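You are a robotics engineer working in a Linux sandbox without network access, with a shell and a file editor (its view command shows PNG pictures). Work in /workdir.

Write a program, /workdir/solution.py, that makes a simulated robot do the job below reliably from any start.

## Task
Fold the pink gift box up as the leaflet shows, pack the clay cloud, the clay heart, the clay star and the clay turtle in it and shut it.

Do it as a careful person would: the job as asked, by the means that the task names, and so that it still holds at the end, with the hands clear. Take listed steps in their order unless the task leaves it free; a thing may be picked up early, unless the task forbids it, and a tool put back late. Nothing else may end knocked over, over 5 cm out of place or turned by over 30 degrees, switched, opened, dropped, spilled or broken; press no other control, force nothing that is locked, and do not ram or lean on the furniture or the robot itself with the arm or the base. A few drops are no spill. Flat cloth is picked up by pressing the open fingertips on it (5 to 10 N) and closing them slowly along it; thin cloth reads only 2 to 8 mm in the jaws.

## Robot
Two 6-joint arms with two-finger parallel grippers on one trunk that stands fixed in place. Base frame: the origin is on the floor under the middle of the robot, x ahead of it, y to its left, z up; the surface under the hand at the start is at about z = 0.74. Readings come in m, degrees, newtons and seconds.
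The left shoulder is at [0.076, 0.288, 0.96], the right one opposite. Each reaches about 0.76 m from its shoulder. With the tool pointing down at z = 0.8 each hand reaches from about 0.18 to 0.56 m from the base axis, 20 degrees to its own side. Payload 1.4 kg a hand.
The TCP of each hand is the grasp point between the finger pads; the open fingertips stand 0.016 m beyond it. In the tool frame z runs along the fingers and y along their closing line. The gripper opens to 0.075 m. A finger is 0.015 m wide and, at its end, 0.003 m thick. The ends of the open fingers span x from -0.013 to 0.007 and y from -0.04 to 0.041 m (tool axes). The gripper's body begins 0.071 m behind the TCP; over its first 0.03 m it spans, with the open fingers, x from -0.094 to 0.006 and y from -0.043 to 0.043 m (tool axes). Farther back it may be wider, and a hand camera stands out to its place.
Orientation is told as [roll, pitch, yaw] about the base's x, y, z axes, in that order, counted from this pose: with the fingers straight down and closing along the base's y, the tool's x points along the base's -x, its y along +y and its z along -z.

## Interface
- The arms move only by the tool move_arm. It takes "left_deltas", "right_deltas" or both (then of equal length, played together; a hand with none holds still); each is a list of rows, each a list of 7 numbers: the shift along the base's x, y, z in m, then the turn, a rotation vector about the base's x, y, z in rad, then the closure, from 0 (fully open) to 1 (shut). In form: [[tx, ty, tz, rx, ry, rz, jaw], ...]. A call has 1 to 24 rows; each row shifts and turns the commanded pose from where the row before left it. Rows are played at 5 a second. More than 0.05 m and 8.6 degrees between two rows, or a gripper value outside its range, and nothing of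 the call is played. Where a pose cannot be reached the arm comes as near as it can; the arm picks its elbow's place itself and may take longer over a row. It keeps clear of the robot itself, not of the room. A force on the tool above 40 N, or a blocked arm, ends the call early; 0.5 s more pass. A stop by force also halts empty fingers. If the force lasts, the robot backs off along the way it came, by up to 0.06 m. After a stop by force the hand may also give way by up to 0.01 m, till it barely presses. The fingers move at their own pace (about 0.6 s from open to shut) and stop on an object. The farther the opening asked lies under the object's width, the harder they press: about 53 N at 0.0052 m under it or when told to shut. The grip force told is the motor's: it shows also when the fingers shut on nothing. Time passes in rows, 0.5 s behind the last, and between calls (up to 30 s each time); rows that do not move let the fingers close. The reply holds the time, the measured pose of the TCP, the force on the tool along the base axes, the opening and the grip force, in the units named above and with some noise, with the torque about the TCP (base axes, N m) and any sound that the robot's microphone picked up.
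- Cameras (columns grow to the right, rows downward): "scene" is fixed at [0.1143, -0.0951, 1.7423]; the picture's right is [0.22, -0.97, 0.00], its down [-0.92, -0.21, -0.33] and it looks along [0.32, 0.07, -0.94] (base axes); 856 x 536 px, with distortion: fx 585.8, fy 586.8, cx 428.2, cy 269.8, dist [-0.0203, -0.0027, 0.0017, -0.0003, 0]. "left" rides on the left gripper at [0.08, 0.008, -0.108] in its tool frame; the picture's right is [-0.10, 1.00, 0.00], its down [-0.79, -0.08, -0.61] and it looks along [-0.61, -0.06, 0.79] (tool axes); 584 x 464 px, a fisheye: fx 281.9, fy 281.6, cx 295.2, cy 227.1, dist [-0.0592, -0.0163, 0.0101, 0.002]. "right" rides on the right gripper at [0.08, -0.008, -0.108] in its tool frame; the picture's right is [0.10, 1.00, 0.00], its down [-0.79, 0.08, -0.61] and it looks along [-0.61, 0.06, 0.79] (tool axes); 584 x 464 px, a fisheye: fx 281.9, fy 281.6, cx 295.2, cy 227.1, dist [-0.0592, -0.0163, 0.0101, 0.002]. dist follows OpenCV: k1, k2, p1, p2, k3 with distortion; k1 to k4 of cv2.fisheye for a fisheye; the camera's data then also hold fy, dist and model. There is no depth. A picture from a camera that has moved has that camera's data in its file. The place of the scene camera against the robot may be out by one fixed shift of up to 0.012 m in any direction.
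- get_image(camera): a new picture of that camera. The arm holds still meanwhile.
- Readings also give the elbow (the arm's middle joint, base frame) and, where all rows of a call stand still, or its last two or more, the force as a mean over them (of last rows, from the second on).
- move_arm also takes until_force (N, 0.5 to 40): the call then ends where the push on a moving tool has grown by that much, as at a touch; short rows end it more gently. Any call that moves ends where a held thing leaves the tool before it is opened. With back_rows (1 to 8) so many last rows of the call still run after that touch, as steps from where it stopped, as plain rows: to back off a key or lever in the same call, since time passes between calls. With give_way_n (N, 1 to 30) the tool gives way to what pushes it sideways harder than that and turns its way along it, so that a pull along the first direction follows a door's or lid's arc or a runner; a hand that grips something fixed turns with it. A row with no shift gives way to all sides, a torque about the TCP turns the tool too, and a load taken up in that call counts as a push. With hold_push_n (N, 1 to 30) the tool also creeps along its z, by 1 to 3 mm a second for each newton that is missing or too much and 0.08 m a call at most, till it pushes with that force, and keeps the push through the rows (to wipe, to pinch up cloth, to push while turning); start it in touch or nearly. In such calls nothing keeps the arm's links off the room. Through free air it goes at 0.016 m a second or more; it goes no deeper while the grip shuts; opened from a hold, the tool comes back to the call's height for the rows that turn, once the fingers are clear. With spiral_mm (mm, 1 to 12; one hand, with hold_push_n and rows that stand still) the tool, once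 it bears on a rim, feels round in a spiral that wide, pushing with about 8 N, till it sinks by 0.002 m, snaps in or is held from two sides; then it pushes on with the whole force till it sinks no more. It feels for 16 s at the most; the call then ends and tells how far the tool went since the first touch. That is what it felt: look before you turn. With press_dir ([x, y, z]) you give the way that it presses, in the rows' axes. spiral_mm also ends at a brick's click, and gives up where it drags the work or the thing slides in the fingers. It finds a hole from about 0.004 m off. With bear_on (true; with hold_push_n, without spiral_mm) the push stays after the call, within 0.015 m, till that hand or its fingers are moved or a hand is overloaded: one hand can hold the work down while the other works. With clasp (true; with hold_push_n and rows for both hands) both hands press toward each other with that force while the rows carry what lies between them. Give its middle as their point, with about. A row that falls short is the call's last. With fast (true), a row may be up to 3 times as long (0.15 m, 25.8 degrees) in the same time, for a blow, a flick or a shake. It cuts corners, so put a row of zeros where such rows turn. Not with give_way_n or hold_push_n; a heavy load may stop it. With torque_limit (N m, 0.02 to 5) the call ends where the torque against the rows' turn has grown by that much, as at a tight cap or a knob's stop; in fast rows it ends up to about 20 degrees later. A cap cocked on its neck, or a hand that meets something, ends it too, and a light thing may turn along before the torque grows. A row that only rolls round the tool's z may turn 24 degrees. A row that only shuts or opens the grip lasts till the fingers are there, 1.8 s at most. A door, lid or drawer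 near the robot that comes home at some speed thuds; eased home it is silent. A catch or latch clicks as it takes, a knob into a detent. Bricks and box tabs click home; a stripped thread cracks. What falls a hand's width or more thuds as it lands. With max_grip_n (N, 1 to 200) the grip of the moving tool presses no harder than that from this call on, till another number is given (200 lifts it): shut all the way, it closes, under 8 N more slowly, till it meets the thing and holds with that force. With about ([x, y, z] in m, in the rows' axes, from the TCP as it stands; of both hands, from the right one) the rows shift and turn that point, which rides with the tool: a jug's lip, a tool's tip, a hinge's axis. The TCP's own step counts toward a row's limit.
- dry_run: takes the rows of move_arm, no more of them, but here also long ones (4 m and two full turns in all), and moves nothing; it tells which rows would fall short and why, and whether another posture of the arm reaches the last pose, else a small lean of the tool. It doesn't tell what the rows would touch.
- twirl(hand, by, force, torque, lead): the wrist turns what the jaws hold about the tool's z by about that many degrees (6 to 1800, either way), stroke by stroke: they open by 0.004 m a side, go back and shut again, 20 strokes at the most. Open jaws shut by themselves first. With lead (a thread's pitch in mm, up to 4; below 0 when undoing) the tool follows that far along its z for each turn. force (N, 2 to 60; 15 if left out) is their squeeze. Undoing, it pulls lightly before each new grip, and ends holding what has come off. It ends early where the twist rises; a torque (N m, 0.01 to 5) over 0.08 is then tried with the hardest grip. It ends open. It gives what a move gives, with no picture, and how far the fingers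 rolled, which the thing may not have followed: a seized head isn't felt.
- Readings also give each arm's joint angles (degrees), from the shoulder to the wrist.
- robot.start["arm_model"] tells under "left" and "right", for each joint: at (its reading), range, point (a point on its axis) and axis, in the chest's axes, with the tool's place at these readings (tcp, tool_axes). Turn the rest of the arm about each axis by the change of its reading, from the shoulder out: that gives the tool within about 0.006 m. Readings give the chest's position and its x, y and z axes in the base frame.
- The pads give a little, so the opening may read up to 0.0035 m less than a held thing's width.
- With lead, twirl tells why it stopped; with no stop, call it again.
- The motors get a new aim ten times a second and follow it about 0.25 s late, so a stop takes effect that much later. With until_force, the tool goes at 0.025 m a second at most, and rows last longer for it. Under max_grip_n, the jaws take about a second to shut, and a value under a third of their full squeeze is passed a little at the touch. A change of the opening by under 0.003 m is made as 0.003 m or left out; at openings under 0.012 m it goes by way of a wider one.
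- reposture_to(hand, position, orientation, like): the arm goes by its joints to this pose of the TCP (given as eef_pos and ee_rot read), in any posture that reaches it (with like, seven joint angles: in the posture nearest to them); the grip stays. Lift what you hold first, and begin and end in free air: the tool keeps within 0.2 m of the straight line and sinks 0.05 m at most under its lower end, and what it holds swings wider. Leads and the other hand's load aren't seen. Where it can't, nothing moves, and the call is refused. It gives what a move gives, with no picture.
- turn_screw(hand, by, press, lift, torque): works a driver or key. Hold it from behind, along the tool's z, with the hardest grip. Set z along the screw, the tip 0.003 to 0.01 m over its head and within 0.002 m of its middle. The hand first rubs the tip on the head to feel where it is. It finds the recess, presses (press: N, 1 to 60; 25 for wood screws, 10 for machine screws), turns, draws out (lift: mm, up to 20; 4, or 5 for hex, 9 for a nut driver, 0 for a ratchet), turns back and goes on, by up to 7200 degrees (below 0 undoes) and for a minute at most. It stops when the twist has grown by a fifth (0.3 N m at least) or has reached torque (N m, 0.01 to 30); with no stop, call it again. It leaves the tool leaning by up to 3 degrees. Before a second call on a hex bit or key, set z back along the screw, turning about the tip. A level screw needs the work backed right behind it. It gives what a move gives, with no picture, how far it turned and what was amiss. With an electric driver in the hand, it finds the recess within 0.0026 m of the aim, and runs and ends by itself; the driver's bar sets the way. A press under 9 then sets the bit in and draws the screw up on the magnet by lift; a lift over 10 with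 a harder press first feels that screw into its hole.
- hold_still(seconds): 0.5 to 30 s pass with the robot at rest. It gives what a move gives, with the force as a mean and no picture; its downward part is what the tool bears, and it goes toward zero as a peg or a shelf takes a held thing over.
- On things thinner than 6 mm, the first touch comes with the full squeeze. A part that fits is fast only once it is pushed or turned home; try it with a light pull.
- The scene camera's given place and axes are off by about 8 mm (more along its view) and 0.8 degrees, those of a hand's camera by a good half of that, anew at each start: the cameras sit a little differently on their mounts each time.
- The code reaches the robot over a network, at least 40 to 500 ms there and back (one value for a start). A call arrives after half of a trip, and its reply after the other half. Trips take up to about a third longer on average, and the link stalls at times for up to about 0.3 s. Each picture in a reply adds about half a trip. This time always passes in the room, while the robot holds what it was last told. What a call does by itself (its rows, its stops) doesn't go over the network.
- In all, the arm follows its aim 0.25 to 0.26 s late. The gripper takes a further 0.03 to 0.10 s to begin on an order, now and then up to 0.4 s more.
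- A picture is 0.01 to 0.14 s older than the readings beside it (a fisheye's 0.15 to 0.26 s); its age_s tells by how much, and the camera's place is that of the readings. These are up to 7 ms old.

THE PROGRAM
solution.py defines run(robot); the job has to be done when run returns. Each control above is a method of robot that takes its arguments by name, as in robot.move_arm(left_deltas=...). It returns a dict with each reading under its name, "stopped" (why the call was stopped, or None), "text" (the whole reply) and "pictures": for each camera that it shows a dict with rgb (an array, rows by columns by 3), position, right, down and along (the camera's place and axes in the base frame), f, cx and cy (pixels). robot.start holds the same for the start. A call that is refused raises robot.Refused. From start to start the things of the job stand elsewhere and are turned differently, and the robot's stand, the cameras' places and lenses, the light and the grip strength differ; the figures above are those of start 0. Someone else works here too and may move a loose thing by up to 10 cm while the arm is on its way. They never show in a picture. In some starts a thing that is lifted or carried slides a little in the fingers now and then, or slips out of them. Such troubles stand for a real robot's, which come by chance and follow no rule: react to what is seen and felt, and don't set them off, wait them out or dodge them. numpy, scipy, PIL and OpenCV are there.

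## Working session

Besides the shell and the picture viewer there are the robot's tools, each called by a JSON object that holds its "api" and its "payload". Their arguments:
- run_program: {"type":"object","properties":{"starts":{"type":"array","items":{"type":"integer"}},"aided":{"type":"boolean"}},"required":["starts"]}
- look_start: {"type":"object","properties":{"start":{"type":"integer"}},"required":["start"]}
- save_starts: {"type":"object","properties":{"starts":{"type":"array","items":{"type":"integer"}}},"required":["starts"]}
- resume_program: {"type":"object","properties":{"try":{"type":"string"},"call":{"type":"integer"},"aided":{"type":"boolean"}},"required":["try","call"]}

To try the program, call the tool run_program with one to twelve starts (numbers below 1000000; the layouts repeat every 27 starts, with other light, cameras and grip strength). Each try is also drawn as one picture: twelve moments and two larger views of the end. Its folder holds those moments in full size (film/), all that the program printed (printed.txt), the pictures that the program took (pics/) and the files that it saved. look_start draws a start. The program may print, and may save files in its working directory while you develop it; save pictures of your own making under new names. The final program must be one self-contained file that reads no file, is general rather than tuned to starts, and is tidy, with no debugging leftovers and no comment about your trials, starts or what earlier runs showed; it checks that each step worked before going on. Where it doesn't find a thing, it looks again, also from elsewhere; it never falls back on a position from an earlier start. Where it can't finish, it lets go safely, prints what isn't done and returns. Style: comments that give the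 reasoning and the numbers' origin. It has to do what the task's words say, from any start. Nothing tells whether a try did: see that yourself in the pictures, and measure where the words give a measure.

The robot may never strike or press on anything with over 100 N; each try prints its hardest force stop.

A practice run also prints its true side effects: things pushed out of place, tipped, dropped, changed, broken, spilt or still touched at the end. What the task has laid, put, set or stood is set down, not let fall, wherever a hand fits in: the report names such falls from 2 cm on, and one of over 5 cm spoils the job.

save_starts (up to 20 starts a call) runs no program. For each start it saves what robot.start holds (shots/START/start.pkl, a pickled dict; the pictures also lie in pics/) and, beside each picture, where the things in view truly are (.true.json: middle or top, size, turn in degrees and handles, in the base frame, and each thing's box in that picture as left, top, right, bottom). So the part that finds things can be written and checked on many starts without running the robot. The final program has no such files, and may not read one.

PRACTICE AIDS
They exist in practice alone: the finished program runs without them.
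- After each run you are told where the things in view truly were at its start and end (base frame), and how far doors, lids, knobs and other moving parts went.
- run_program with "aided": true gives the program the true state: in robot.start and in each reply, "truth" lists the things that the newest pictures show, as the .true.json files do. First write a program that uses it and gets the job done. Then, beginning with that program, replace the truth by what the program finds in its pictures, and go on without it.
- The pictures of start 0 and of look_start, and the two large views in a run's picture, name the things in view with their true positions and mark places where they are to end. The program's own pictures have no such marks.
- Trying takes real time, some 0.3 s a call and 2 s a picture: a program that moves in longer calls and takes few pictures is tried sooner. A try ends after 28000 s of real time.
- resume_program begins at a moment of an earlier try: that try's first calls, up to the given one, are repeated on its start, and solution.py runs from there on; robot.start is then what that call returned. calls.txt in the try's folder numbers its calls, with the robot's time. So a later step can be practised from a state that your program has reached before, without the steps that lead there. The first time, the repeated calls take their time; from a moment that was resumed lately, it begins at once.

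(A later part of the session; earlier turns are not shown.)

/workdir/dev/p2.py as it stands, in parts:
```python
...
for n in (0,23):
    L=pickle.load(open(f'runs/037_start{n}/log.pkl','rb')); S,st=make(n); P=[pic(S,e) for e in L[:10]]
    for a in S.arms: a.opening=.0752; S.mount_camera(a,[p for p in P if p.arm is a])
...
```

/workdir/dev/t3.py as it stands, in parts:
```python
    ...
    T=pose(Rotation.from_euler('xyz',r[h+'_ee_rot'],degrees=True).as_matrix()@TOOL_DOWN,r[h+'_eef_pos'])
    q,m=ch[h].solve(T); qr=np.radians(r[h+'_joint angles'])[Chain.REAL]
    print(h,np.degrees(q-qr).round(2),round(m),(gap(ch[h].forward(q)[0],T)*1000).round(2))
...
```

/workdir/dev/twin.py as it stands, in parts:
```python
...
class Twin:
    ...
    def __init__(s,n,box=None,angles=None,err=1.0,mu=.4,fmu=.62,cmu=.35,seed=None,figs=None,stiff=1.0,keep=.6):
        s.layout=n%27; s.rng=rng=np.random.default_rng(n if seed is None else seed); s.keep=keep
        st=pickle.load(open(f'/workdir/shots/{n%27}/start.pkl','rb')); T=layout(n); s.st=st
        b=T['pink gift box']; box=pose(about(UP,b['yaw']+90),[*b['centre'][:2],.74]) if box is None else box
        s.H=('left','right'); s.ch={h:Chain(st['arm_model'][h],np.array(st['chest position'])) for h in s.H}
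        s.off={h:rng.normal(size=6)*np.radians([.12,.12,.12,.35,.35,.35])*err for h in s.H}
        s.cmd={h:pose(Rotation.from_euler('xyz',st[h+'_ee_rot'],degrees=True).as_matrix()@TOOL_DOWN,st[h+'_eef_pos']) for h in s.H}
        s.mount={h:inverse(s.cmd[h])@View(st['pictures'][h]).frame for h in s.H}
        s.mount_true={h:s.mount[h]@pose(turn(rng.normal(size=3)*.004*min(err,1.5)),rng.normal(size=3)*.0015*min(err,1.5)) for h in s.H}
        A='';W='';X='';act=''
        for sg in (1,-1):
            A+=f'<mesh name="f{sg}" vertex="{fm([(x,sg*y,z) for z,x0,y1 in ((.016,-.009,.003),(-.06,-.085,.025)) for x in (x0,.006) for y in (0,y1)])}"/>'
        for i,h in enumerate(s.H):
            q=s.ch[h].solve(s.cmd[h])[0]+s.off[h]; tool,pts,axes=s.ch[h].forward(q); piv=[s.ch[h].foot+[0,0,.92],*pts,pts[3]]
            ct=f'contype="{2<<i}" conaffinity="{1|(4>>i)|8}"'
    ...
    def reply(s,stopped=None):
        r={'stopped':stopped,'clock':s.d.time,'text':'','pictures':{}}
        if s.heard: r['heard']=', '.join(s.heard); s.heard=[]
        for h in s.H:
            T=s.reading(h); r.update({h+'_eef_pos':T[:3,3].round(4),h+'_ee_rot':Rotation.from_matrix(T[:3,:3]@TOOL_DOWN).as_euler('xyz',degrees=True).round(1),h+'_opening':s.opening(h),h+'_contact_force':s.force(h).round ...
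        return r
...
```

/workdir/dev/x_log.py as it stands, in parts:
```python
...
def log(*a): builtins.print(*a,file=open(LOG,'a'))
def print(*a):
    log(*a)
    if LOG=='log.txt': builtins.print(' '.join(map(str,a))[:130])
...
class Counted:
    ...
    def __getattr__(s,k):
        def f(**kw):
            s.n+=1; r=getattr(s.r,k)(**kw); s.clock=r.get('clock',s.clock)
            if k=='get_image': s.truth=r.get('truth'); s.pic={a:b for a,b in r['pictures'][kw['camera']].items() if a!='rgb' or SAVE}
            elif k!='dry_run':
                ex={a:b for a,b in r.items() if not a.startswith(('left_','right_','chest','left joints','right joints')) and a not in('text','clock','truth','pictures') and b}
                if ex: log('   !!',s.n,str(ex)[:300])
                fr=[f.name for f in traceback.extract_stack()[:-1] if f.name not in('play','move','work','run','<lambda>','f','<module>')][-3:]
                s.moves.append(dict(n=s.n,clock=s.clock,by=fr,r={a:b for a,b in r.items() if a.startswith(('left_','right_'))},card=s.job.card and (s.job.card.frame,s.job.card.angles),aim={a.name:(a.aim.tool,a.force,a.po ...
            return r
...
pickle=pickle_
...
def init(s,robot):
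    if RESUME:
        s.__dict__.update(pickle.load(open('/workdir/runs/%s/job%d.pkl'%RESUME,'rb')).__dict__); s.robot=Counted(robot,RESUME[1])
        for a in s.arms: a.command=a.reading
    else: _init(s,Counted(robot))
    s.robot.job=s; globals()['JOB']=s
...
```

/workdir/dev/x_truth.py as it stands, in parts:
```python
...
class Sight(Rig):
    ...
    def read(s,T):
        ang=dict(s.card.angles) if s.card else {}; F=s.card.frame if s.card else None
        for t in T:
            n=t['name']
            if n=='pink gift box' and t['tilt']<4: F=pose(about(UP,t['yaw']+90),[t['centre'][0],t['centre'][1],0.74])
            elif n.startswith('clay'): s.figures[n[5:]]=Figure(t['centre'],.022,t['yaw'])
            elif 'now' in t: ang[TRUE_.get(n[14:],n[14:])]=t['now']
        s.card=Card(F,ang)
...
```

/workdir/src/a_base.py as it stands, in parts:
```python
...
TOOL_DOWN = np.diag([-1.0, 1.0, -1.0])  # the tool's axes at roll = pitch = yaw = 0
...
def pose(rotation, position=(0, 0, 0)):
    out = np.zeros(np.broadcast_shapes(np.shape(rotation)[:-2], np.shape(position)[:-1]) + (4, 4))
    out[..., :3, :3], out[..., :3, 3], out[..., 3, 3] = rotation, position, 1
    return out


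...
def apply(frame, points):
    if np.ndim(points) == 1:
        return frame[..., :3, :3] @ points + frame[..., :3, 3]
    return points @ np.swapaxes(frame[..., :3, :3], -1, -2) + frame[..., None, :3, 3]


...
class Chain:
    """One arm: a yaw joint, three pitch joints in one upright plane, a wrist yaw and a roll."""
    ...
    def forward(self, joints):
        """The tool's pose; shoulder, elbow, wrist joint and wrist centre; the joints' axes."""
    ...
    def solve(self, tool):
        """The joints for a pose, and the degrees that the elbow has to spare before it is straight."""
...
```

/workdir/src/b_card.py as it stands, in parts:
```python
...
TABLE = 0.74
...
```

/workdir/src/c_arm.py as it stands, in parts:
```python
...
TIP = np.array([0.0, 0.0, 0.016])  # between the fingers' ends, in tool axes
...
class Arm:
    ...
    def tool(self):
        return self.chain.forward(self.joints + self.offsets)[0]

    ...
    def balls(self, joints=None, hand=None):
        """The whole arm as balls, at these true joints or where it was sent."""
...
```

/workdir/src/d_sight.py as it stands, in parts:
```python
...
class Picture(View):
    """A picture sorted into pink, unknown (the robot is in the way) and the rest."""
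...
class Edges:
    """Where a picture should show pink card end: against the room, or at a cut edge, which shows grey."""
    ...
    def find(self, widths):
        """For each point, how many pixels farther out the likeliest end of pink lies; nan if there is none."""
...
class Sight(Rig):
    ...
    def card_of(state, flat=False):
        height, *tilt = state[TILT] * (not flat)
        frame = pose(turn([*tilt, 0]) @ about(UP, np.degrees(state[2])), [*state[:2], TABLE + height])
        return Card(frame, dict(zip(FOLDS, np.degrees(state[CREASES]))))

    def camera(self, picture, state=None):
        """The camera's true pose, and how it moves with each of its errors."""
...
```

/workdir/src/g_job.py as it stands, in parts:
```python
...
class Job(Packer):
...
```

```bash
cd /workdir; cut -c1-260 runs/038_start0/log.txt | head -60; for n in 5 11 14 22 26; do grep "survey\|figs" runs/038_start$n/log.txt | head -2; done; tail -22 runs/038_start26/log.txt | cut -c1-200
```

```text
STEP 0 t=0 finding the things
  state [ 0.347 -0.083  1.693] 
  figs heart [501  84][-4 -6] star [ 474 -353][-16  -5] turtle [ 649 -247][-17 -11] cloud [460 222][ -7 -10]
  survey [-6. -4. -1.] leaflet [0.58 0.   0.56 0.49] left_end 0.41 [[-0.7, -0.5, 0.6, -0.1, -0.3, -1.0], [-1.3, 0.2, 0.1, 3.0, 0.4, 3.9]]
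STEP 41 t=74 putting the cloud aside
   look 44 l ok 0/0 [-6 -4 -1] 
   !! 49 {'stopped': 'stopped in row 10 (left hand): the arm was blocked (forearm on something outside); the commanded pose is now the measured one', 'stops so far': 1, 'stopped in row 10 (left hand)': 'the arm was blocked (forearm on something outside); the c
Trouble in putting the cloud aside: stopped in row 10 (left hand): the arm was blocked (forearm on something outside); the commanded pose is now the measured one
   at 49 [('<lambda>', 1934), ('put_aside', 1842), ('carry', 1811), ('travel', 1255), ('move', 533), ('play', 558)]
   !! 50 {'stops so far': 1}
   !! 51 {'stopped': 'stopped in row 3 (left hand): the arm was blocked; the commanded pose is now the measured one', 'stops so far': 2, 'stopped in row 3 (left hand)': 'the arm was blocked; the commanded pose is now the measured one'}
   !! 52 {'stops so far': 2}
   !! 53 {'stops so far': 2}
   look 54 s ok 196/3 [-6 -4 -1] 
   !! 55 {'heard': 'thud', 'stops so far': 2}
   !! 56 {'stops so far': 2}
   look 57 l ok 177/0 [-6 -5 -1] 
   !! 58 {'stops so far': 2}
   !! 59 {'stops so far': 2}
   !! 60 {'stops so far': 2}
   look 61 r ok 191/0 [-7 -4 -1] 
   !! 62 {'stops so far': 2}
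  state [ 0.346 -0.083  1.691] 
  figs heart [502  86][-3 -4] star [ 473 -350][-17  -2] turtle [ 653 -244][-13  -8] cloud [286 484][82 78]
STEP 62 t=121 putting the heart aside
   !! 63 {'stops so far': 2}
   !! 64 {'stops so far': 2}
   look 65 l ok 102/3 [-6 -4 -1] 
   !! 66 {'stops so far': 2}
   !! 67 {'stops so far': 2}
   !! 68 {'stops so far': 2}
   !! 69 {'stops so far': 2}
   !! 70 {'stops so far': 2}
   !! 71 {'stops so far': 2}
   !! 72 {'stops so far': 2}
   !! 73 {'stops so far': 2}
   !! 74 {'stops so far': 2}
   !! 75 {'stops so far': 2}
   !! 76 {'stops so far': 2}
   look 77 l ok 0/0 [-6 -4 -1] 
  state [ 0.347 -0.083  1.681] 
  figs heart [267 409][-6 -3] star [ 473 -350][-17  -2] turtle [ 653 -244][-13  -8] cloud [201 406][-3  0]
STEP 77 t=150 putting the turtle aside
   !! 78 {'stops so far': 2}
   !! 79 {'stops so far': 2}
   !! 80 {'stops so far': 2}
   look 81 r ok 41/0 [-7 -4 -2] 
   !! 82 {'stops so far': 2}
   !! 83 {'stops so far': 2}
   !! 84 {'stops so far': 2}
   !! 85 {'stops so far': 2}
   !! 86 {'stops so far': 2}
   !! 87 {'stops so far': 2}
   !! 88 {'stops so far': 2}
   !! 89 {'stops so far': 2}
   !! 90 {'stops so far': 2}
   !! 91 {'stops so far': 2}
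   !! 92 {'stops so far': 2}
   !! 93 {'stops so far': 2}
   !! 94 {'stops so far': 2}
  figs heart [396 220][ 5 -9] star [ 477 -213][ 6 -4] turtle [ 544 -175][-5  4] cloud [486 318][ 2 -9]
  survey [ 7. -2. -0.] leaflet [ 0.52 -0.09  0.6   0.62] left_end 0.41 [[0.6, -0.1, -0.3, -0.5, 0.6, -5.1], [-0.2, -0.5, 0.5, -1.4, 0.6, -1.2]]
  figs heart [424 288][ 19 -13] star [ 635 -204][ 10 -10] turtle [ 703 -271][  6 -12] cloud [455 132][18 -6]
  survey [16. -3. -1.] leaflet [0.54 0.02 0.58 0.54] left_end 0.41 [[-1.0, -0.7, 0.0, -4.3, -1.3, -1.7], [-1.5, -0.3, -0.2, -1.9, -0.5, 2.6]]
  figs heart [384 244][-25  14] star [ 626 -292][-6 22] turtle [ 753 -133][-12  29] cloud [503 122][-19  16]
  survey [-8. 13.  2.] leaflet [ 0.52 -0.05  0.64  0.56] left_end 0.41 [[3.7, 1.4, -0.7, 7.2, 0.8, 0.2], [1.7, -1.0, 1.2, -0.9, -0.6, 2.4]]
  figs heart [503 308][1 1] star [ 633 -332][-12  -6] turtle [ 475 -336][-3 -4] cloud [509 159][-5 -3]
  survey [-2. -1. -0.] leaflet [ 0.64 -0.01  0.59  0.48] left_end 0.41 [[-1.6, -0.0, -0.3, 0.1, -3.1, 0.3], [0.6, -0.0, 0.1, 1.2, 2.4, -0.4]]
  figs heart [396 130][-11   7] star [ 394 -378][ 3 16] turtle [ 706 -385][ 2 11] cloud [342  40][-2  8]
  survey [4. 6. 1.] leaflet [ 0.59 -0.04  0.51  0.45] left_end 0.39 [[1.4, 0.5, -0.4, 2.7, -0.1, 1.3], [0.8, -0.7, 0.4, -1.1, -0.4, 0.5]]
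   !! 272 {'stops so far': 2}
   look 273 l ok 148/0 [2 6 1] 
Trouble in raising the first side: the card is not where it was seen
   at 273 [('first_side', 1479), ('press', 1344), ('hover', 1274)]
   !! 274 {'stops so far': 2}
   !! 275 {'stops so far': 2}
   !! 276 {'stops so far': 2}
   look 277 s ok 191/17 x13 [3 7 1] 
   !! 278 {'stops so far': 2}
   !! 279 {'stops so far': 2}
   look 280 l ok 164/1 [3 7 1] 
   !! 281 {'stops so far': 2}
   !! 282 {'stops so far': 2}
   !! 283 {'stops so far': 2}
   look 284 r ok 162/8 [3 8 1] 
   !! 285 {'stops so far': 2}
  state [ 0.344 -0.161  6.322] 
  figs heart [287 301][-10  10] star [268 371][-9  5] turtle [366 291][-7  6] cloud [403 370][-9  8]
STEP 285 t=496 raising the first side
   !! 286 {'stops so far': 2}
   !! 287 {'stops so far': 2}
Not done: raising the first side, and what follows it.
```

```bash
cd /workdir; sed -i "s/a not in('text','clock','truth','pictures') and b}/a not in('text','clock','truth','pictures','stops so far') and not a.startswith('stopped in') and b}/" dev/x_log.py; cat > dev/rl.py <<'E'
# helpers for real-run logs
import pickle,sys,time,types,glob
for f in sorted(glob.glob('/workdir/src/[a-g]_*.py')): exec(compile(open(f).read(),f,'exec'))
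np.set_printoptions(suppress=True,linewidth=200,precision=2)
class Loader(pickle.Unpickler):
    def persistent_load(s,n): return globals()[n]
def load(p): return Loader(open(p,'rb')).load()
def rundir(r): return r if r.startswith('/') else '/workdir/runs/'+r
def logs(r): return load(rundir(r)+'/log.pkl')
def start(r): return pickle.load(open('/workdir/shots/%d/start.pkl'%(int(r.split('start' if 'start' in r else 'tw')[1])%27),'rb'))
def job(r,n=None):
    ns=sorted(int(p.split('job')[-1][:-4]) for p in glob.glob(rundir(r)+'/job*.pkl')); n=max(k for k in ns if n is None or k<=n)
    return load(rundir(r)+'/job%d.pkl'%n)
def pic(S,r,e):
    for a in S.arms: a.joints,a.goal,a.offsets,mount,a.opening,a.wanted_opening=e['arms'][a.name]
    p=dict(e['pic'])
    if 'rgb' not in p: p['rgb']=cv2.imread(rundir(r)+'/pics/%03d_%s.png'%(e['n'],e['cam']))[...,::-1].copy()
    P=Picture(p,{'left':S.left,'right':S.right}.get(e['cam']),np.vstack([a.balls() for a in S.arms if a.name!=e['cam']])); P.entry=e; return P
def draw(S,p,state=None,tag=''):
    state=S.state if state is None else state
    im=p.rgb[...,::-1].copy(); e=Edges(S.card_of(state),S.camera(p,state)[0],p)
    if len(e.panels):
        m=e.find(np.full(len(e.panels),2.5))
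        for c,f,x in zip(e.centres,e.free,m): cv2.circle(im,tuple((c*16).astype(int)),18,((0,200,0) if f else (255,128,0)) if abs(x)<2.5 else (0,0,255),-1,cv2.LINE_AA,4)
    im=cv2.resize(im,(584,464)); cv2.putText(im,'%d %s'%(p.entry['n'],tag),(4,18),0,.6,(0,255,255),2); return im
def sheet(ims,path='/workdir/pics/a.jpg',cols=3,scale=1):
    ims=ims+[0*ims[0]]*(-len(ims)%cols); im=np.vstack([np.hstack(ims[i:i+cols]) for i in range(0,len(ims),cols)]); cv2.imwrite(path,cv2.resize(im,None,fx=scale,fy=scale,interpolation=cv2.INTER_AREA))
def show(r,ns,scale=.8,cols=3):
    L=logs(r); ims=[]
    for e in L['looks']:
        if e['n'] in ns:
            S=job(r,max(e['n'],60)) if not r.startswith('/') else Job(types.SimpleNamespace(start=start(r))); p=pic(S,r,e)
            for a in S.arms: a.mount=e['arms'][a.name][3]
            ims.append(draw(S,p,e.get('post',S.state)))
    sheet(ims,scale=scale,cols=cols)
def moves(r,a,b,hand):
    for m in logs(r)['moves']:
        if a<=m['n']<=b:
            R=m['r']; T,F,pt,op,off=m['aim'][hand]; q=np.radians(R[hand+'_joint angles'] if hand+'_joint angles' in R else R[hand+'_joints'])[Chain.REAL]
            ch=Chain(start(r)['arm_model'][hand],np.array(start(r)['chest position'])); tool=pose(Rotation.from_euler('xyz',R[hand+'_ee_rot'],degrees=True).as_matrix()@TOOL_DOWN,R[hand+'_eef_pos']); tool=ch.forward(ch.solve(tool)[0]+off)[0]
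            print(m['n'],'/'.join(m['by'][-2:]),'tip',((apply(tool,TIP)-[0,0,TABLE])*1e3).round(),'off',((apply(tool,TIP)-apply(T,TIP))*1e3).round(),'z',tool[:3,2],'q',np.degrees(q).round(),'F',F.round(),R[hand+'_contact_force'],'op %.1f'%(R[hand+'_opening']*1e3),'g',R[hand+'_gripper_force'])
E
python - <<'E'
exec(open('/workdir/dev/rl.py').read())
moves('038_start0',42,53,'left'); moves('038_start5',90,108,'right')
print([ (e['n'],e['cam'][0]) for e in logs('038_start5')['looks']])
E
grep -v "stops so" runs/038_start5/log.txt | cut -c1-150 | sed -n 5,30p
```

```text
42 carry/travel tip [460. 222.  54.] off [-0.  0.  1.] z [ 0. -0. -1.] q [ 4. 40. 91. 49. 90. 78.] F [0. 0. 0.] [-3.7, 0.6, 0.0] op 70.0 g 0.1
43 picture/wait tip [460. 222.  54.] off [-0.  0.  1.] z [ 0. -0. -1.] q [ 4. 40. 91. 49. 90. 78.] F [0. 0. 0.] [-3.1, 0.3, 0.6] op 70.0 g 0.0
45 put_aside/carry tip [461. 222.   4.] off [-1. -1.  1.] z [ 0. -0. -1.] q [ 4. 46. 93. 41. 90. 79.] F [0. 0. 0.] [0.3, -0.2, 1.6] op 70.0 g 0.1
46 carry/jaws tip [460. 222.   1.] off [-2. -1. -2.] z [ 0. -0. -1.] q [ 4. 46. 94. 40. 90. 79.] F [0. 0. 0.] [-0.3, -0.3, 2.1] op 31.2 g 5.9
47 carry/wait tip [460. 222.   1.] off [-2. -1. -2.] z [ 0. -0. -1.] q [ 4. 46. 94. 40. 90. 79.] F [0. 0. 0.] [0.4, 0.7, 1.6] op 31.2 g 6.3
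48 put_aside/carry tip [461. 222.  30.] off [-1. -1. -3.] z [-0.01 -0.   -1.  ] q [ 4. 43. 91. 46. 90. 79.] F [0. 0. 0.] [0.9, 0.5, -1.5] op 31.2 g 6.7
49 carry/travel tip [312. 384.  37.] off [ 47. -26.   4.] z [-0. -0. -1.] q [-27.  20. 128.  32.  90.  57.] F [0. 0. 0.] [-2.0, -2.3, 0.3] op 31.2 g 6.6
50 withdraw/withdraw tip [312. 384.  37.] off [ 0. -0.  0.] z [-0. -0. -1.] q [-27.  20. 128.  32.  90.  57.] F [0. 0. 0.] [-1.9, -1.7, 0.4] op 31.2 g 6.1
51 withdraw/withdraw tip [315. 385.  29.] off [ 2.  1. 23.] z [-0.  0. -1.] q [-27.  21. 128.  30.  90.  57.] F [0. 0. 0.] [0.2, 0.5, -0.2] op 31.2 g 6.2
52 withdraw/withdraw tip [315. 385.  29.] off [ 0. -0.  0.] z [-0.  0. -1.] q [-27.  21. 128.  30.  90.  57.] F [0. 0. 0.] [-0.2, -0.2, -0.9] op 31.2 g 6.7
53 park/travel tip [251. 360. 210.] off [ 1. -0.  0.] z [ 0.07  0.05 -1.  ] q [-20. -10. 116.  69.  91.  10.] F [0. 0. 0.] [0.5, -0.3, -2.2] op 31.2 g 6.4
90 park/travel tip [ 253. -360.  203.] off [ 3. -0. -7.] z [ 0.07 -0.04 -1.  ] q [-19. -10. 118.  69.  90.  11.] F [0. 0. 0.] [2.5, -0.8, 0.3] op 30.1 g 0.1
92 look_round/travel tip [ 253. -360.  203.] off [ 3. -0. -7.] z [ 0.07 -0.04 -1.  ] q [-19. -10. 118.  69.  90.  11.] F [0. 0. 0.] [1.6, -1.0, 0.8] op 30.1 g 0.0
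93 picture/wait tip [ 253. -360.  203.] off [ 3. -0. -7.] z [ 0.07 -0.04 -1.  ] q [-19. -10. 118.  69.  90.  11.] F [0. 0. 0.] [1.2, 0.6, 0.5] op 30.1 g 0.2
95 park/travel tip [ 253. -360.  203.] off [ 3. -0. -7.] z [ 0.07 -0.04 -1.  ] q [-19. -10. 118.  69.  90.  11.] F [0. 0. 0.] [1.7, 0.0, 0.4] op 30.1 g 0.0
96 look_round/travel tip [347. -43. 191.] off [ 1.  7. -9.] z [ 0.29  0.31 -0.91] q [ 42.  11. 102.  44.  88.  -4.] F [0. 0. 0.] [-2.6, -2.1, -1.1] op 74.9 g 0.1
97 picture/wait tip [347. -43. 191.] off [ 1.  7. -9.] z [ 0.29  0.31 -0.91] q [ 42.  11. 102.  44.  88.  -4.] F [0. 0. 0.] [-2.6, -2.2, -1.1] op 74.9 g 0.1
99 park/travel tip [ 253. -361.  204.] off [ 3. -1. -6.] z [ 0.07 -0.05 -1.  ] q [-18. -10. 118.  69.  90.  11.] F [0. 0. 0.] [1.1, 0.3, 0.7] op 74.9 g 0.1
100 carry/travel tip [ 478. -187.   48.] off [-3.  3. -8.] z [ 0.51 -0.29 -0.81] q [ 23.  32. 110.  15. 117.  46.] F [0. 0. 0.] [-2.7, -1.0, 0.6] op 69.0 g 0.1
101 picture/wait tip [ 478. -186.   48.] off [-3.  3. -8.] z [ 0.51 -0.29 -0.81] q [ 23.  32. 110.  15. 117.  46.] F [0. 0. 0.] [-2.2, -1.1, 1.6] op 69.0 g 0.0
103 put_aside/carry tip [ 477. -185.    4.] off [-2.  3. -3.] z [ 0.51 -0.29 -0.81] q [ 23.  38. 112.   7. 117.  47.] F [0. 0. 0.] [-3.3, -0.9, 7.3] op 68.6 g 0.1
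104 carry/settle tip [ 480. -189.    5.] off [ 1. -1. -2.] z [ 0.51 -0.3  -0.81] q [ 23.  38. 112.   7. 117.  48.] F [0. 0. 0.] [-0.8, 0.0, 0.0] op 69.0 g 0.1
105 carry/jaws tip [ 486. -189.    8.] off [ 7. -1.  1.] z [ 0.52 -0.3  -0.8 ] q [ 22.  38. 111.   7. 117.  48.] F [0. 0. 0.] [-1.2, 0.0, 0.6] op 0.0 g 41.5
106 carry/wait tip [ 486. -189.    8.] off [ 7. -1.  1.] z [ 0.52 -0.3  -0.8 ] q [ 22.  38. 111.   7. 117.  48.] F [0. 0. 0.] [-1.6, -1.2, 0.5] op 0.0 g 40.4
107 withdraw/withdraw tip [ 486. -189.    8.] off [ 7. -1.  1.] z [ 0.52 -0.3  -0.8 ] q [ 22.  38. 111.   7. 117.  48.] F [0. 0. 0.] [-1.4, -0.4, 0.1] op 0.0 g 40.6
108 withdraw/withdraw tip [ 491. -189.    7.] off [ 6. -1. -1.] z [ 0.53 -0.3  -0.79] q [ 22.  39. 111.   6. 118.  48.] F [0. 0. 0.] [-0.4, -0.8, 3.8] op 0.0 g 40.6
[(3, 's'), (6, 'l'), (9, 'l'), (12, 'l'), (15, 'l'), (18, 'l'), (21, 'l'), (25, 'r'), (28, 'r'), (31, 'r'), (34, 'r'), (37, 'r'), (40, 'r'), (44, 'l'), (55, 'l'), (59, 'r'), (73, 'r'), (77, 'r'), (91, 's'), (94, 'l'), (98, 'r'), (102, 'r'), (113, 's'), (116, 'l'), (120, 'r'), (124, 'r'), (127, 'r'), (138, 's'), (141, 'l'), (145, 'r'), (149, 'r'), (159, 's'), (162, 'l'), (166, 'r'), (170, 'r'), (180, 's'), (183, 'l'), (187, 'r')]
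STEP 41 t=67 putting the heart aside
   look 44 l ok 83/2 [ 6 -2  0] 
   look 55 l ok 0/0 [ 6 -2  0] 
  state [  0.377   0.043 -13.296] 
  figs heart [264 413][ 6 -6] star [ 477 -213][ 6 -4] turtle [ 544 -175][-5  4] cloud [480 326][-4 -1]
STEP 55 t=99 putting the turtle aside
   look 59 r ok 101/4 [ 7 -2  0] 
   look 73 r ok 14/1 [ 7  0 -1] 
  state [  0.378   0.045 -13.758] 
  figs heart [264 413][ 6 -6] star [ 477 -213][ 6 -4] turtle [269 298][ 5 -4] cloud [480 326][-4 -1]
STEP 73 t=133 putting the star aside
   look 77 r ok 156/2 [ 6 -1 -1] 
Trouble in putting the star aside: the star is not in the right hand
   at 83 [('<lambda>', 1934), ('put_aside', 1842), ('carry', 1808), ('check_figure', 1825)]
   look 91 s ok 36/0 [ 0 -5  0] 
   look 94 l ok 181/0 [ 4 -5 -1] 
   look 98 r ok 193/0 [ 5 -2 -1] 
  state [  0.376   0.043 -13.51 ] 
  figs heart [269 410][11 -9] star [ 481 -190][ 1 -1] turtle [269 291][  5 -11] cloud [488 320][ 4 -7]
STEP 99 t=185 putting the star aside
   look 102 r ok 86/1 [ 5 -2 -1] 
Trouble in putting the star aside: the star is not in the right hand
   at 106 [('<lambda>', 1934), ('put_aside', 1842), ('carry', 1808), ('check_figure', 1825)]
   look 113 s ok 36/0 [ 3 -2  0] 
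   look 116 l ok 182/0 [ 5 -4 -1] 
   look 120 r ok 194/2 [ 5 -2  0] 
```

View /workdir/runs/038_start0/film.png

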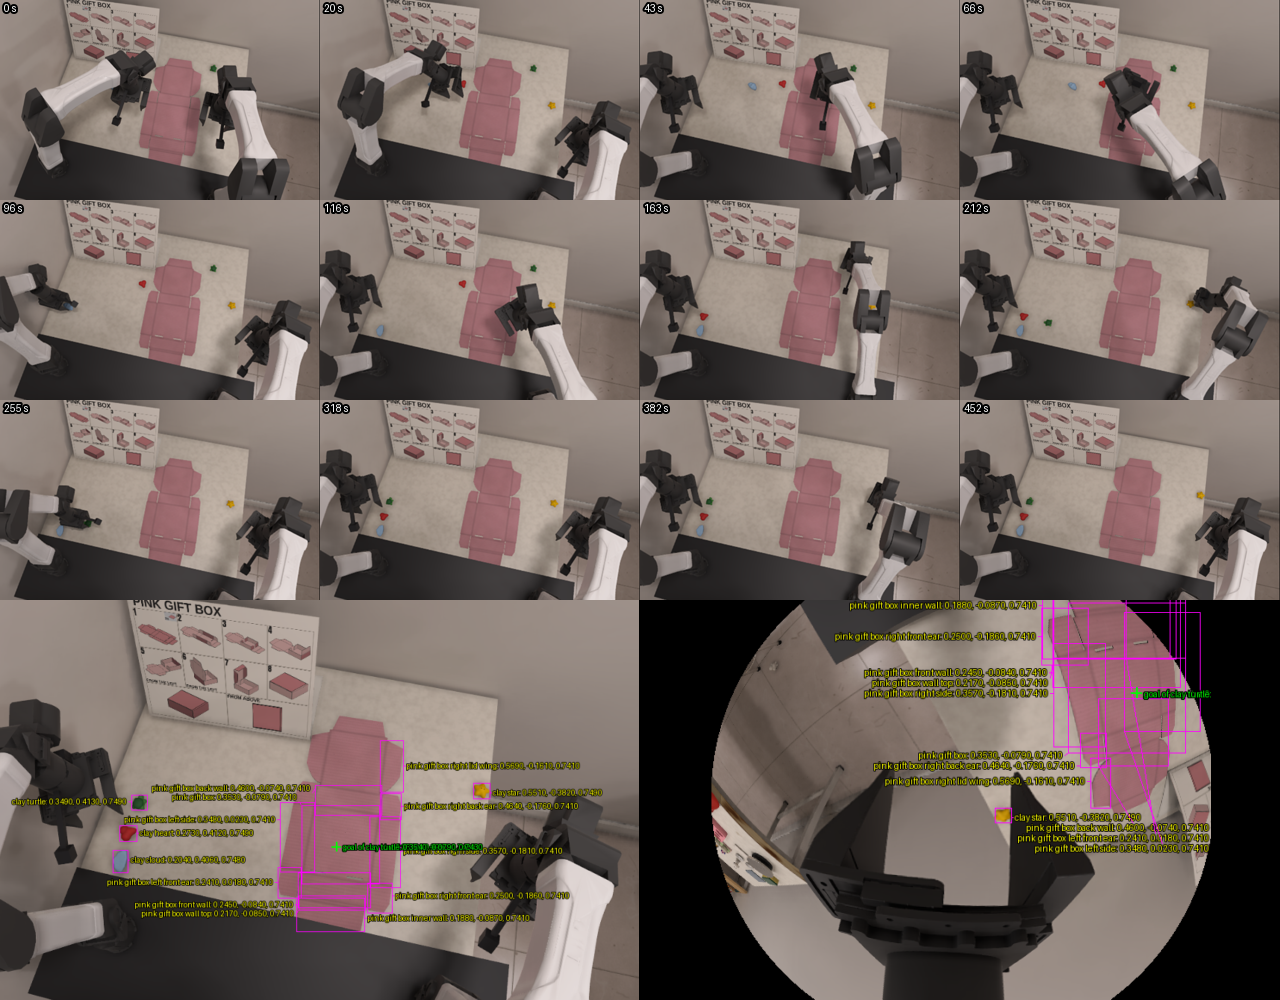

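```bash
cd /workdir; python - <<'E'
exec(open('/workdir/dev/rl.py').read())
import re
print(start('038_start0')['arm_model']['left']['range'])
for n in (14,22,26,11):
    r='038_start%d'%n
    for l in open('runs/%s/log.txt'%r):
        if "'stopped'" in l:
            k=int(l.split()[1]); print(n,l[:130].strip()); moves(r,k-1,k,'left' if 'left hand' in l else 'right')
show('038_start5',[77,102,124,149,170,59],scale=.9)
E
grep -n "^4[89]\|^5[01]" runs/038_start0/calls.txt | cut -c1-400
```

```text
[[-148.0, 173.0], [-88.0, 118.0], [0.0, 0.0], [2.0, 175.0], [-88.0, 88.0], [2.0, 178.0], [-118.0, 118.0]]
14 !! 49 {'stopped': 'stopped in row 10 (left hand): the arm was blocked; the commanded pose is now the measured one', 'head pan,
48 put_aside/carry tip [383. 249.  31.] off [-2.  2. -2.] z [-0.  0. -1.] q [  6.  28. 114.  29.  91.  62.] F [0. 0. 0.] [2.4, 0.5, -1.9] op 33.8 g 6.8
49 carry/travel tip [271. 404.  34.] off [ 6. -6.  1.] z [-0.01 -0.   -1.  ] q [-31.  14. 136.  22.  91.  54.] F [0. 0. 0.] [-0.4, -0.6, 0.1] op 33.8 g 6.8
14 !! 51 {'stopped': 'stopped in row 3 (left hand): the arm was blocked; the commanded pose is now the measured one', 'head pan, t
50 withdraw/withdraw tip [271. 404.  34.] off [0. 0. 0.] z [-0.01 -0.   -1.  ] q [-31.  14. 136.  22.  91.  54.] F [0. 0. 0.] [-1.1, -1.1, -0.7] op 33.8 g 6.9
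51 withdraw/withdraw tip [271. 404.  26.] off [ 1.  0. 20.] z [-0.01 -0.   -1.  ] q [-31.  15. 137.  20.  91.  54.] F [0. 0. 0.] [1.0, 0.6, -1.2] op 33.8 g 6.8
22 !! 50 {'stopped': 'stopped in row 13 (left hand): the arm was blocked; the commanded pose is now the measured one', 'stops so f
49 carry/travel tip [402. 354.  41.] off [137. -56.   8.] z [-0.01 -0.   -1.  ] q [-11.  37.  99.  45.  87.   3.] F [0. 0. 0.] [3.2, 0.7, -0.3] op 29.2 g 5.5
50 carry/travel tip [305. 396.  37.] off [ 40. -14.   4.] z [-0.    0.01 -1.  ] q [-29.  21. 127.  33.  87.  39.] F [0. 0. 0.] [-0.7, -1.5, 0.1] op 29.2 g 5.8
22 !! 72 {'stopped': 'stopped in row 5 (left hand): the arm was blocked (forearm on something outside); the commanded pose is now
71 carry/travel tip [271. 391.  33.] off [  6. -19.   0.] z [-0.01  0.01 -1.  ] q [-33.  14. 137.  29.  88.  53.] F [0. 0. 0.] [3.9, -11.9, 0.4] op 38.9 g 6.4
72 put_aside/carry tip [289. 399.  20.] off [ 24. -11.  17.] z [ 0.08  0.05 -1.  ] q [-33.  16. 140.  19.  87.  53.] F [0. 0. 0.] [0.8, -1.1, 0.5] op 38.9 g 6.0
22 !! 77 {'stopped': 'stopped in row 4 (left hand): the arm was blocked; the commanded pose is now the measured one', 'hardest pre
76 open_and_leave/jaws tip [287. 398.   6.] off [-2. -1. -0.] z [ 0.07  0.05 -1.  ] q [-33.  18. 140.  16.  87.  53.] F [0. 0. 0.] [0.8, -1.3, 1.6] op 38.9 g 6.1
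77 withdraw/open_and_leave tip [285. 397.  30.] off [ -1.   1. -21.] z [ 0.07  0.05 -1.  ] q [-33.  13. 140.  22.  87.  53.] F [0. 0. 0.] [0.1, -1.9, 0.9] op 38.9 g 6.6
22 !! 79 {'stopped': 'stopped in row 9 (left hand): the held thing left the tool; the commanded pose is now the measured one', 'he
78 withdraw/withdraw tip [285. 397.  30.] off [-0.  0. -0.] z [ 0.07  0.05 -1.  ] q [-33.  13. 140.  22.  87.  53.] F [0. 0. 0.] [-1.6, -1.0, 1.0] op 38.9 g 6.3
79 park/travel tip [248. 361. 208.] off [-2.  1. -2.] z [ 0.07  0.05 -1.  ] q [-20. -11. 118.  69.  88.  11.] F [0. 0. 0.] [0.3, -0.2, 0.2] op 28.5 g 0.1
22 !! 106 {'stopped': 'stopped in row 4 (right hand): the held thing left the tool; the commanded pose is now the measured one', '
105 put_aside/carry tip [ 650. -332.    6.] off [-0. -0. -0.] z [ 0.51 -0.29 -0.81] q [ -0.  63.  62.  21. 105.  26.] F [0. 0. 0.] [-0.1, -0.6, 1.3] op 68.8 g 0.0
106 carry/jaws tip [ 652. -333.    5.] off [ 1. -2. -2.] z [ 0.51 -0.3  -0.81] q [ -0.  64.  63.  20. 105.  26.] F [0. 0. 0.] [0.4, 0.5, 0.7] op 0.0 g 0.1
22 !! 174 {'stopped': 'stopped in row 3 (right hand): the held thing left the tool; the commanded pose is now the measured one', '
173 carry/wait tip [ 678. -340.    5.] off [ 2.  2. -1.] z [ 0.52 -0.3  -0.8 ] q [ -1.  71.  47.  27. 105.  25.] F [0. 0. 0.] [2.7, 0.8, 1.2] op 29.2 g 2.7
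174 put_aside/carry tip [ 675. -339.   27.] off [ -1.   3. -10.] z [ 0.5  -0.3  -0.81] q [ -1.  70.  44.  33. 105.  25.] F [0. 0. 0.] [-1.3, -0.1, -1.9] op 15.9 g 0.1
26 !! 49 {'stopped': 'stopped in row 13 (left hand): the arm was blocked; the commanded pose is now the measured one', 'stops so f
48 put_aside/carry tip [394. 131.  31.] off [-2. -0. -2.] z [-0.   -0.01 -1.  ] q [25. 42. 92. 43. 90. 25.] F [0. 0. 0.] [-3.4, 1.4, -0.9] op 34.1 g 6.9
49 carry/travel tip [308. 357.  37.] off [ 43. -33.   4.] z [ 0.02 -0.01 -1.  ] q [-20.  17. 132.  27.  89.  52.] F [0. 0. 0.] [-1.1, -0.6, -0.7] op 34.1 g 6.7
26 !! 53 {'stopped': 'stopped in row 4 (left hand): the arm was blocked; the commanded pose is now the measured one', 'stops so fa
52 withdraw/withdraw tip [308. 357.   6.] off [-0. -0.  0.] z [ 0.02 -0.01 -1.  ] q [-20.  22. 134.  20.  89.  52.] F [0. 0. 0.] [1.3, -0.9, 0.1] op 34.1 g 6.6
53 park/travel tip [302. 350.  32.] off [  52.  -10. -178.] z [-0.01 -0.06 -1.  ] q [-20.  20. 131.  29.  87.  46.] F [0. 0. 0.] [1.3, 0.3, 0.7] op 34.1 g 7.0
11 !! 49 {'stopped': 'stopped in row 7 (left hand): the held thing left the tool; the commanded pose is now the measured one', 'st
48 put_aside/carry tip [420. 288.  31.] off [-1. -1. -2.] z [-0.01 -0.   -1.  ] q [-2. 40. 97. 48. 89. 26.] F [0. 0. 0.] [-0.6, 0.2, -1.3] op 34.3 g 7.6
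49 carry/travel tip [313. 394.  34.] off [ 48. -16.   1.] z [ 0.   -0.01 -1.  ] q [-29.  22. 126.  36.  88.  45.] F [0. 0. 0.] [0.9, 0.3, -0.4] op 24.8 g 0.0
48:48 93.5 s move_arm
49:49 96.2 s move_arm
50:50 97.2 s move_arm
51:51 98.5 s move_arm[ WARN:0@0.552] global loadsave.cpp:275 findDecoder imread_('/workdir/runs/038_start5/pics/059_right.png'): can't open/read file: check file path/integrity
Traceback (most recent call last):
  File "<stdin>", line 9, in <module>
  File "<string>", line 32, in show
  File "<string>", line 17, in pic
TypeError: 'NoneType' object is not subscriptable
```

View /workdir/pics/a.jpg

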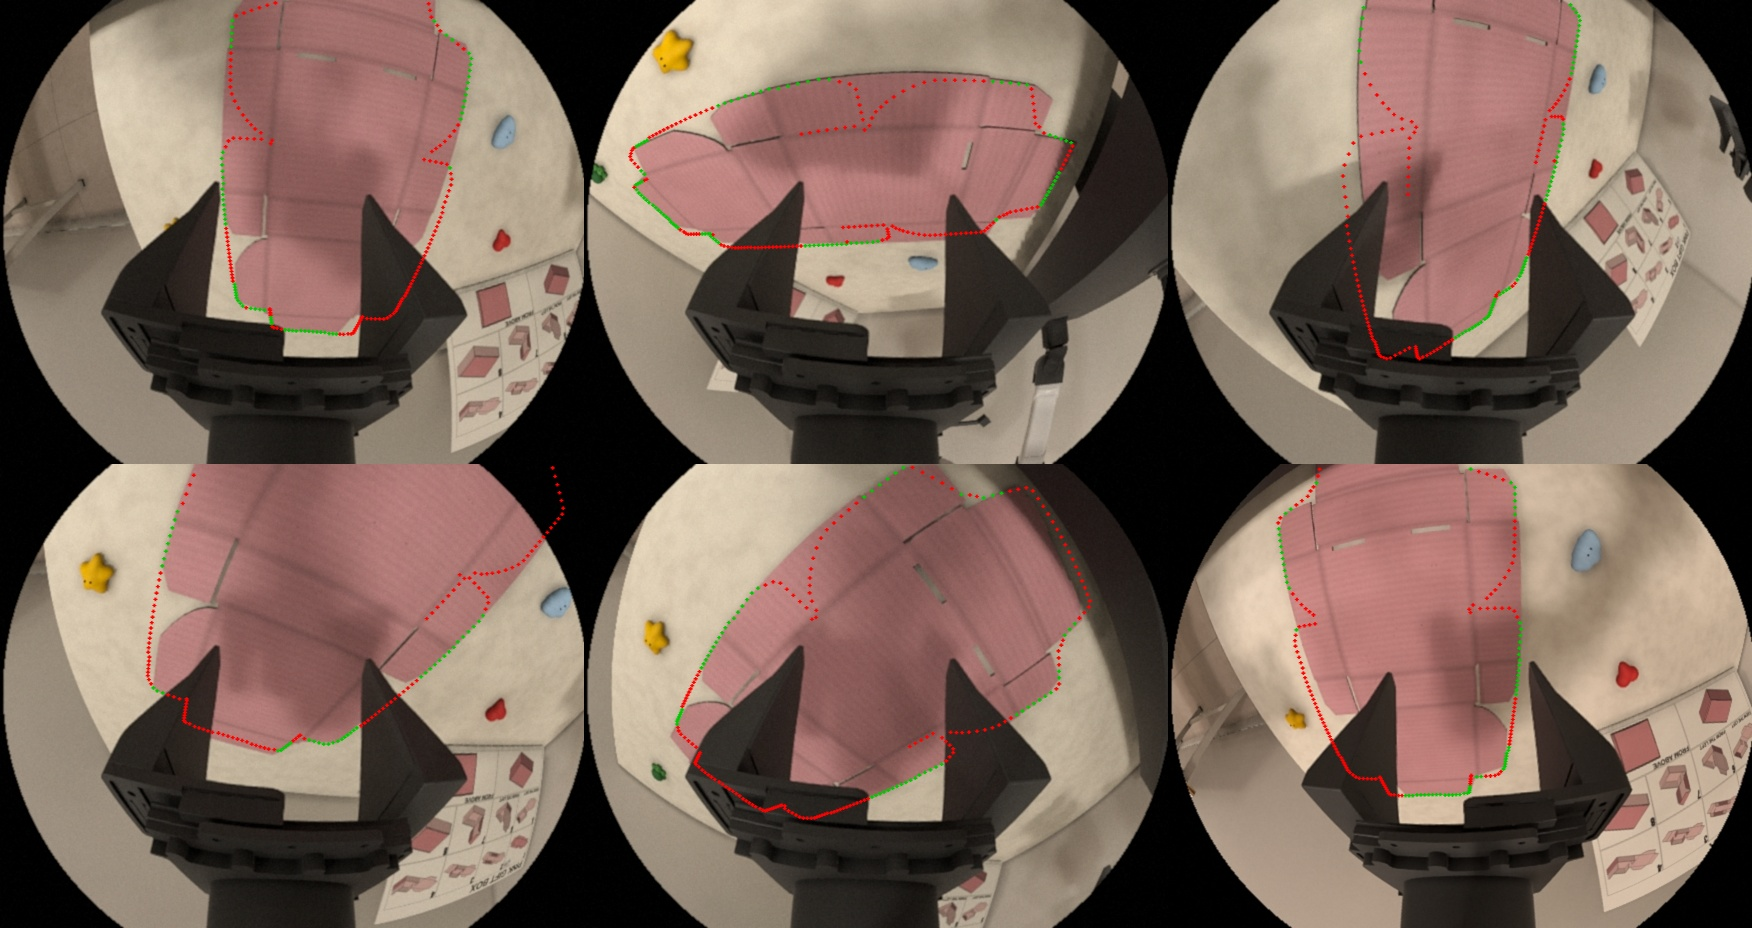

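```bash
cd /workdir; grep -h "'stopped'" runs/038_start{14,22,26,0}/log.txt | cut -c1-330 | head -12; ls runs/038_start5/pics | grep png | tr '\n' ' '; grep -c . runs/038_start5/calls.txt; sed -n 49p runs/038_start0/calls.txt; ls runs/038_start0/film
```

```text
   !! 49 {'stopped': 'stopped in row 10 (left hand): the arm was blocked; the commanded pose is now the measured one', 'head pan, tilt': [4.1, 58.3], 'stops so far': 1, 'stopped in row 10 (left hand)': 'the arm was blocked; the commanded pose is now the measured one'}
   !! 51 {'stopped': 'stopped in row 3 (left hand): the arm was blocked; the commanded pose is now the measured one', 'head pan, tilt': [4.1, 58.3], 'stops so far': 2, 'stopped in row 3 (left hand)': 'the arm was blocked; the commanded pose is now the measured one'}
   !! 50 {'stopped': 'stopped in row 13 (left hand): the arm was blocked; the commanded pose is now the measured one', 'stops so far': 1, 'stopped in row 13 (left hand)': 'the arm was blocked; the commanded pose is now the measured one'}
   !! 72 {'stopped': 'stopped in row 5 (left hand): the arm was blocked (forearm on something outside); the commanded pose is now the measured one', 'hardest press of base, trunk or arm so far': '33 N', 'stops so far': 2, 'stopped in row 5 (left hand)': 'the arm was blocked (forearm on something outside); th
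   !! 77 {'stopped': 'stopped in row 4 (left hand): the arm was blocked; the commanded pose is now the measured one', 'hardest press of base, trunk or arm so far': '33 N', 'stops so far': 3, 'stopped in row 4 (left hand)': 'the arm was blocked; the commanded pose is now the measured one'}
   !! 79 {'stopped': 'stopped in row 9 (left hand): the held thing left the tool; the commanded pose is now the measured one', 'heard': 'thud', 'hardest press of base, trunk or arm so far': '33 N', 'stops so far': 3, 'stopped in row 9 (left hand)': 'the held thing left the tool; the commanded pose is now the
   !! 106 {'stopped': 'stopped in row 4 (right hand): the held thing left the tool; the commanded pose is now the measured one', 'hardest press of base, trunk or arm so far': '33 N', 'stops so far': 3, 'stopped in row 4 (right hand)': 'the held thing left the tool; the commanded pose is now the measured one'}
   !! 174 {'stopped': 'stopped in row 3 (right hand): the held thing left the tool; the commanded pose is now the measured one', 'hardest press of base, trunk or arm so far': '33 N', 'stops so far': 3, 'stopped in row 3 (right hand)': 'the held thing left the tool; the commanded pose is now the measured one'}
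   !! 49 {'stopped': 'stopped in row 13 (left hand): the arm was blocked; the commanded pose is now the measured one', 'stops so far': 1, 'stopped in row 13 (left hand)': 'the arm was blocked; the commanded pose is now the measured one'}
   !! 53 {'stopped': 'stopped in row 4 (left hand): the arm was blocked; the commanded pose is now the measured one', 'stops so far': 2, 'stopped in row 4 (left hand)': 'the arm was blocked; the commanded pose is now the measured one'}
   !! 49 {'stopped': 'stopped in row 10 (left hand): the arm was blocked (forearm on something outside); the commanded pose is now the measured one', 'stops so far': 1, 'stopped in row 10 (left hand)': 'the arm was blocked (forearm on something outside); the commanded pose is now the measured one'}
   !! 51 {'stopped': 'stopped in row 3 (left hand): the arm was blocked; the commanded pose is now the measured one', 'stops so far': 2, 'stopped in row 3 (left hand)': 'the arm was blocked; the commanded pose is now the measured one'}
000_left.png 000_right.png 000_scene.png 004_scene.png 007_left.png 011_left.png 015_left.png 019_left.png 022_left.png 026_left.png 031_right.png 035_right.png 039_right.png 042_right.png 046_right.png 050_right.png 055_left.png 069_left.png 074_right.png 091_right.png 096_right.png 113_scene.png 116_left.png 121_right.png 125_right.png 138_scene.png 141_left.png 146_right.png 150_right.png 154_right.png 166_scene.png 169_left.png 173_right.png 178_right.png 189_scene.png 192_left.png 196_right.png 201_right.png 212_scene.png 215_left.png 219_right.png 190
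49 96.2 s move_arm
00_0s.png
01_20s.png
02_43s.png
03_66s.png
04_96s.png
05_116s.png
06_163s.png
07_212s.png
08_255s.png
09_318s.png
10_382s.png
11_452s.png
```

```bash
cd /workdir; python - <<'E'
import cv2,numpy as np
ims=[cv2.imread(p) for p in ('runs/038_start0/film/04_96s.png','runs/038_start0/film/08_255s.png','runs/038_start5/pics/069_left.png','runs/038_start5/pics/055_left.png')]
print([i.shape for i in ims])
cv2.imwrite('pics/a.jpg',np.vstack([np.hstack([cv2.resize(i,(800,500)) for i in ims[:2]]),np.hstack([cv2.resize(i,(800,636)) for i in ims[2:]])]))
E
```

```text
[(400, 640, 3), (400, 640, 3), (464, 584, 3), (464, 584, 3)]
```

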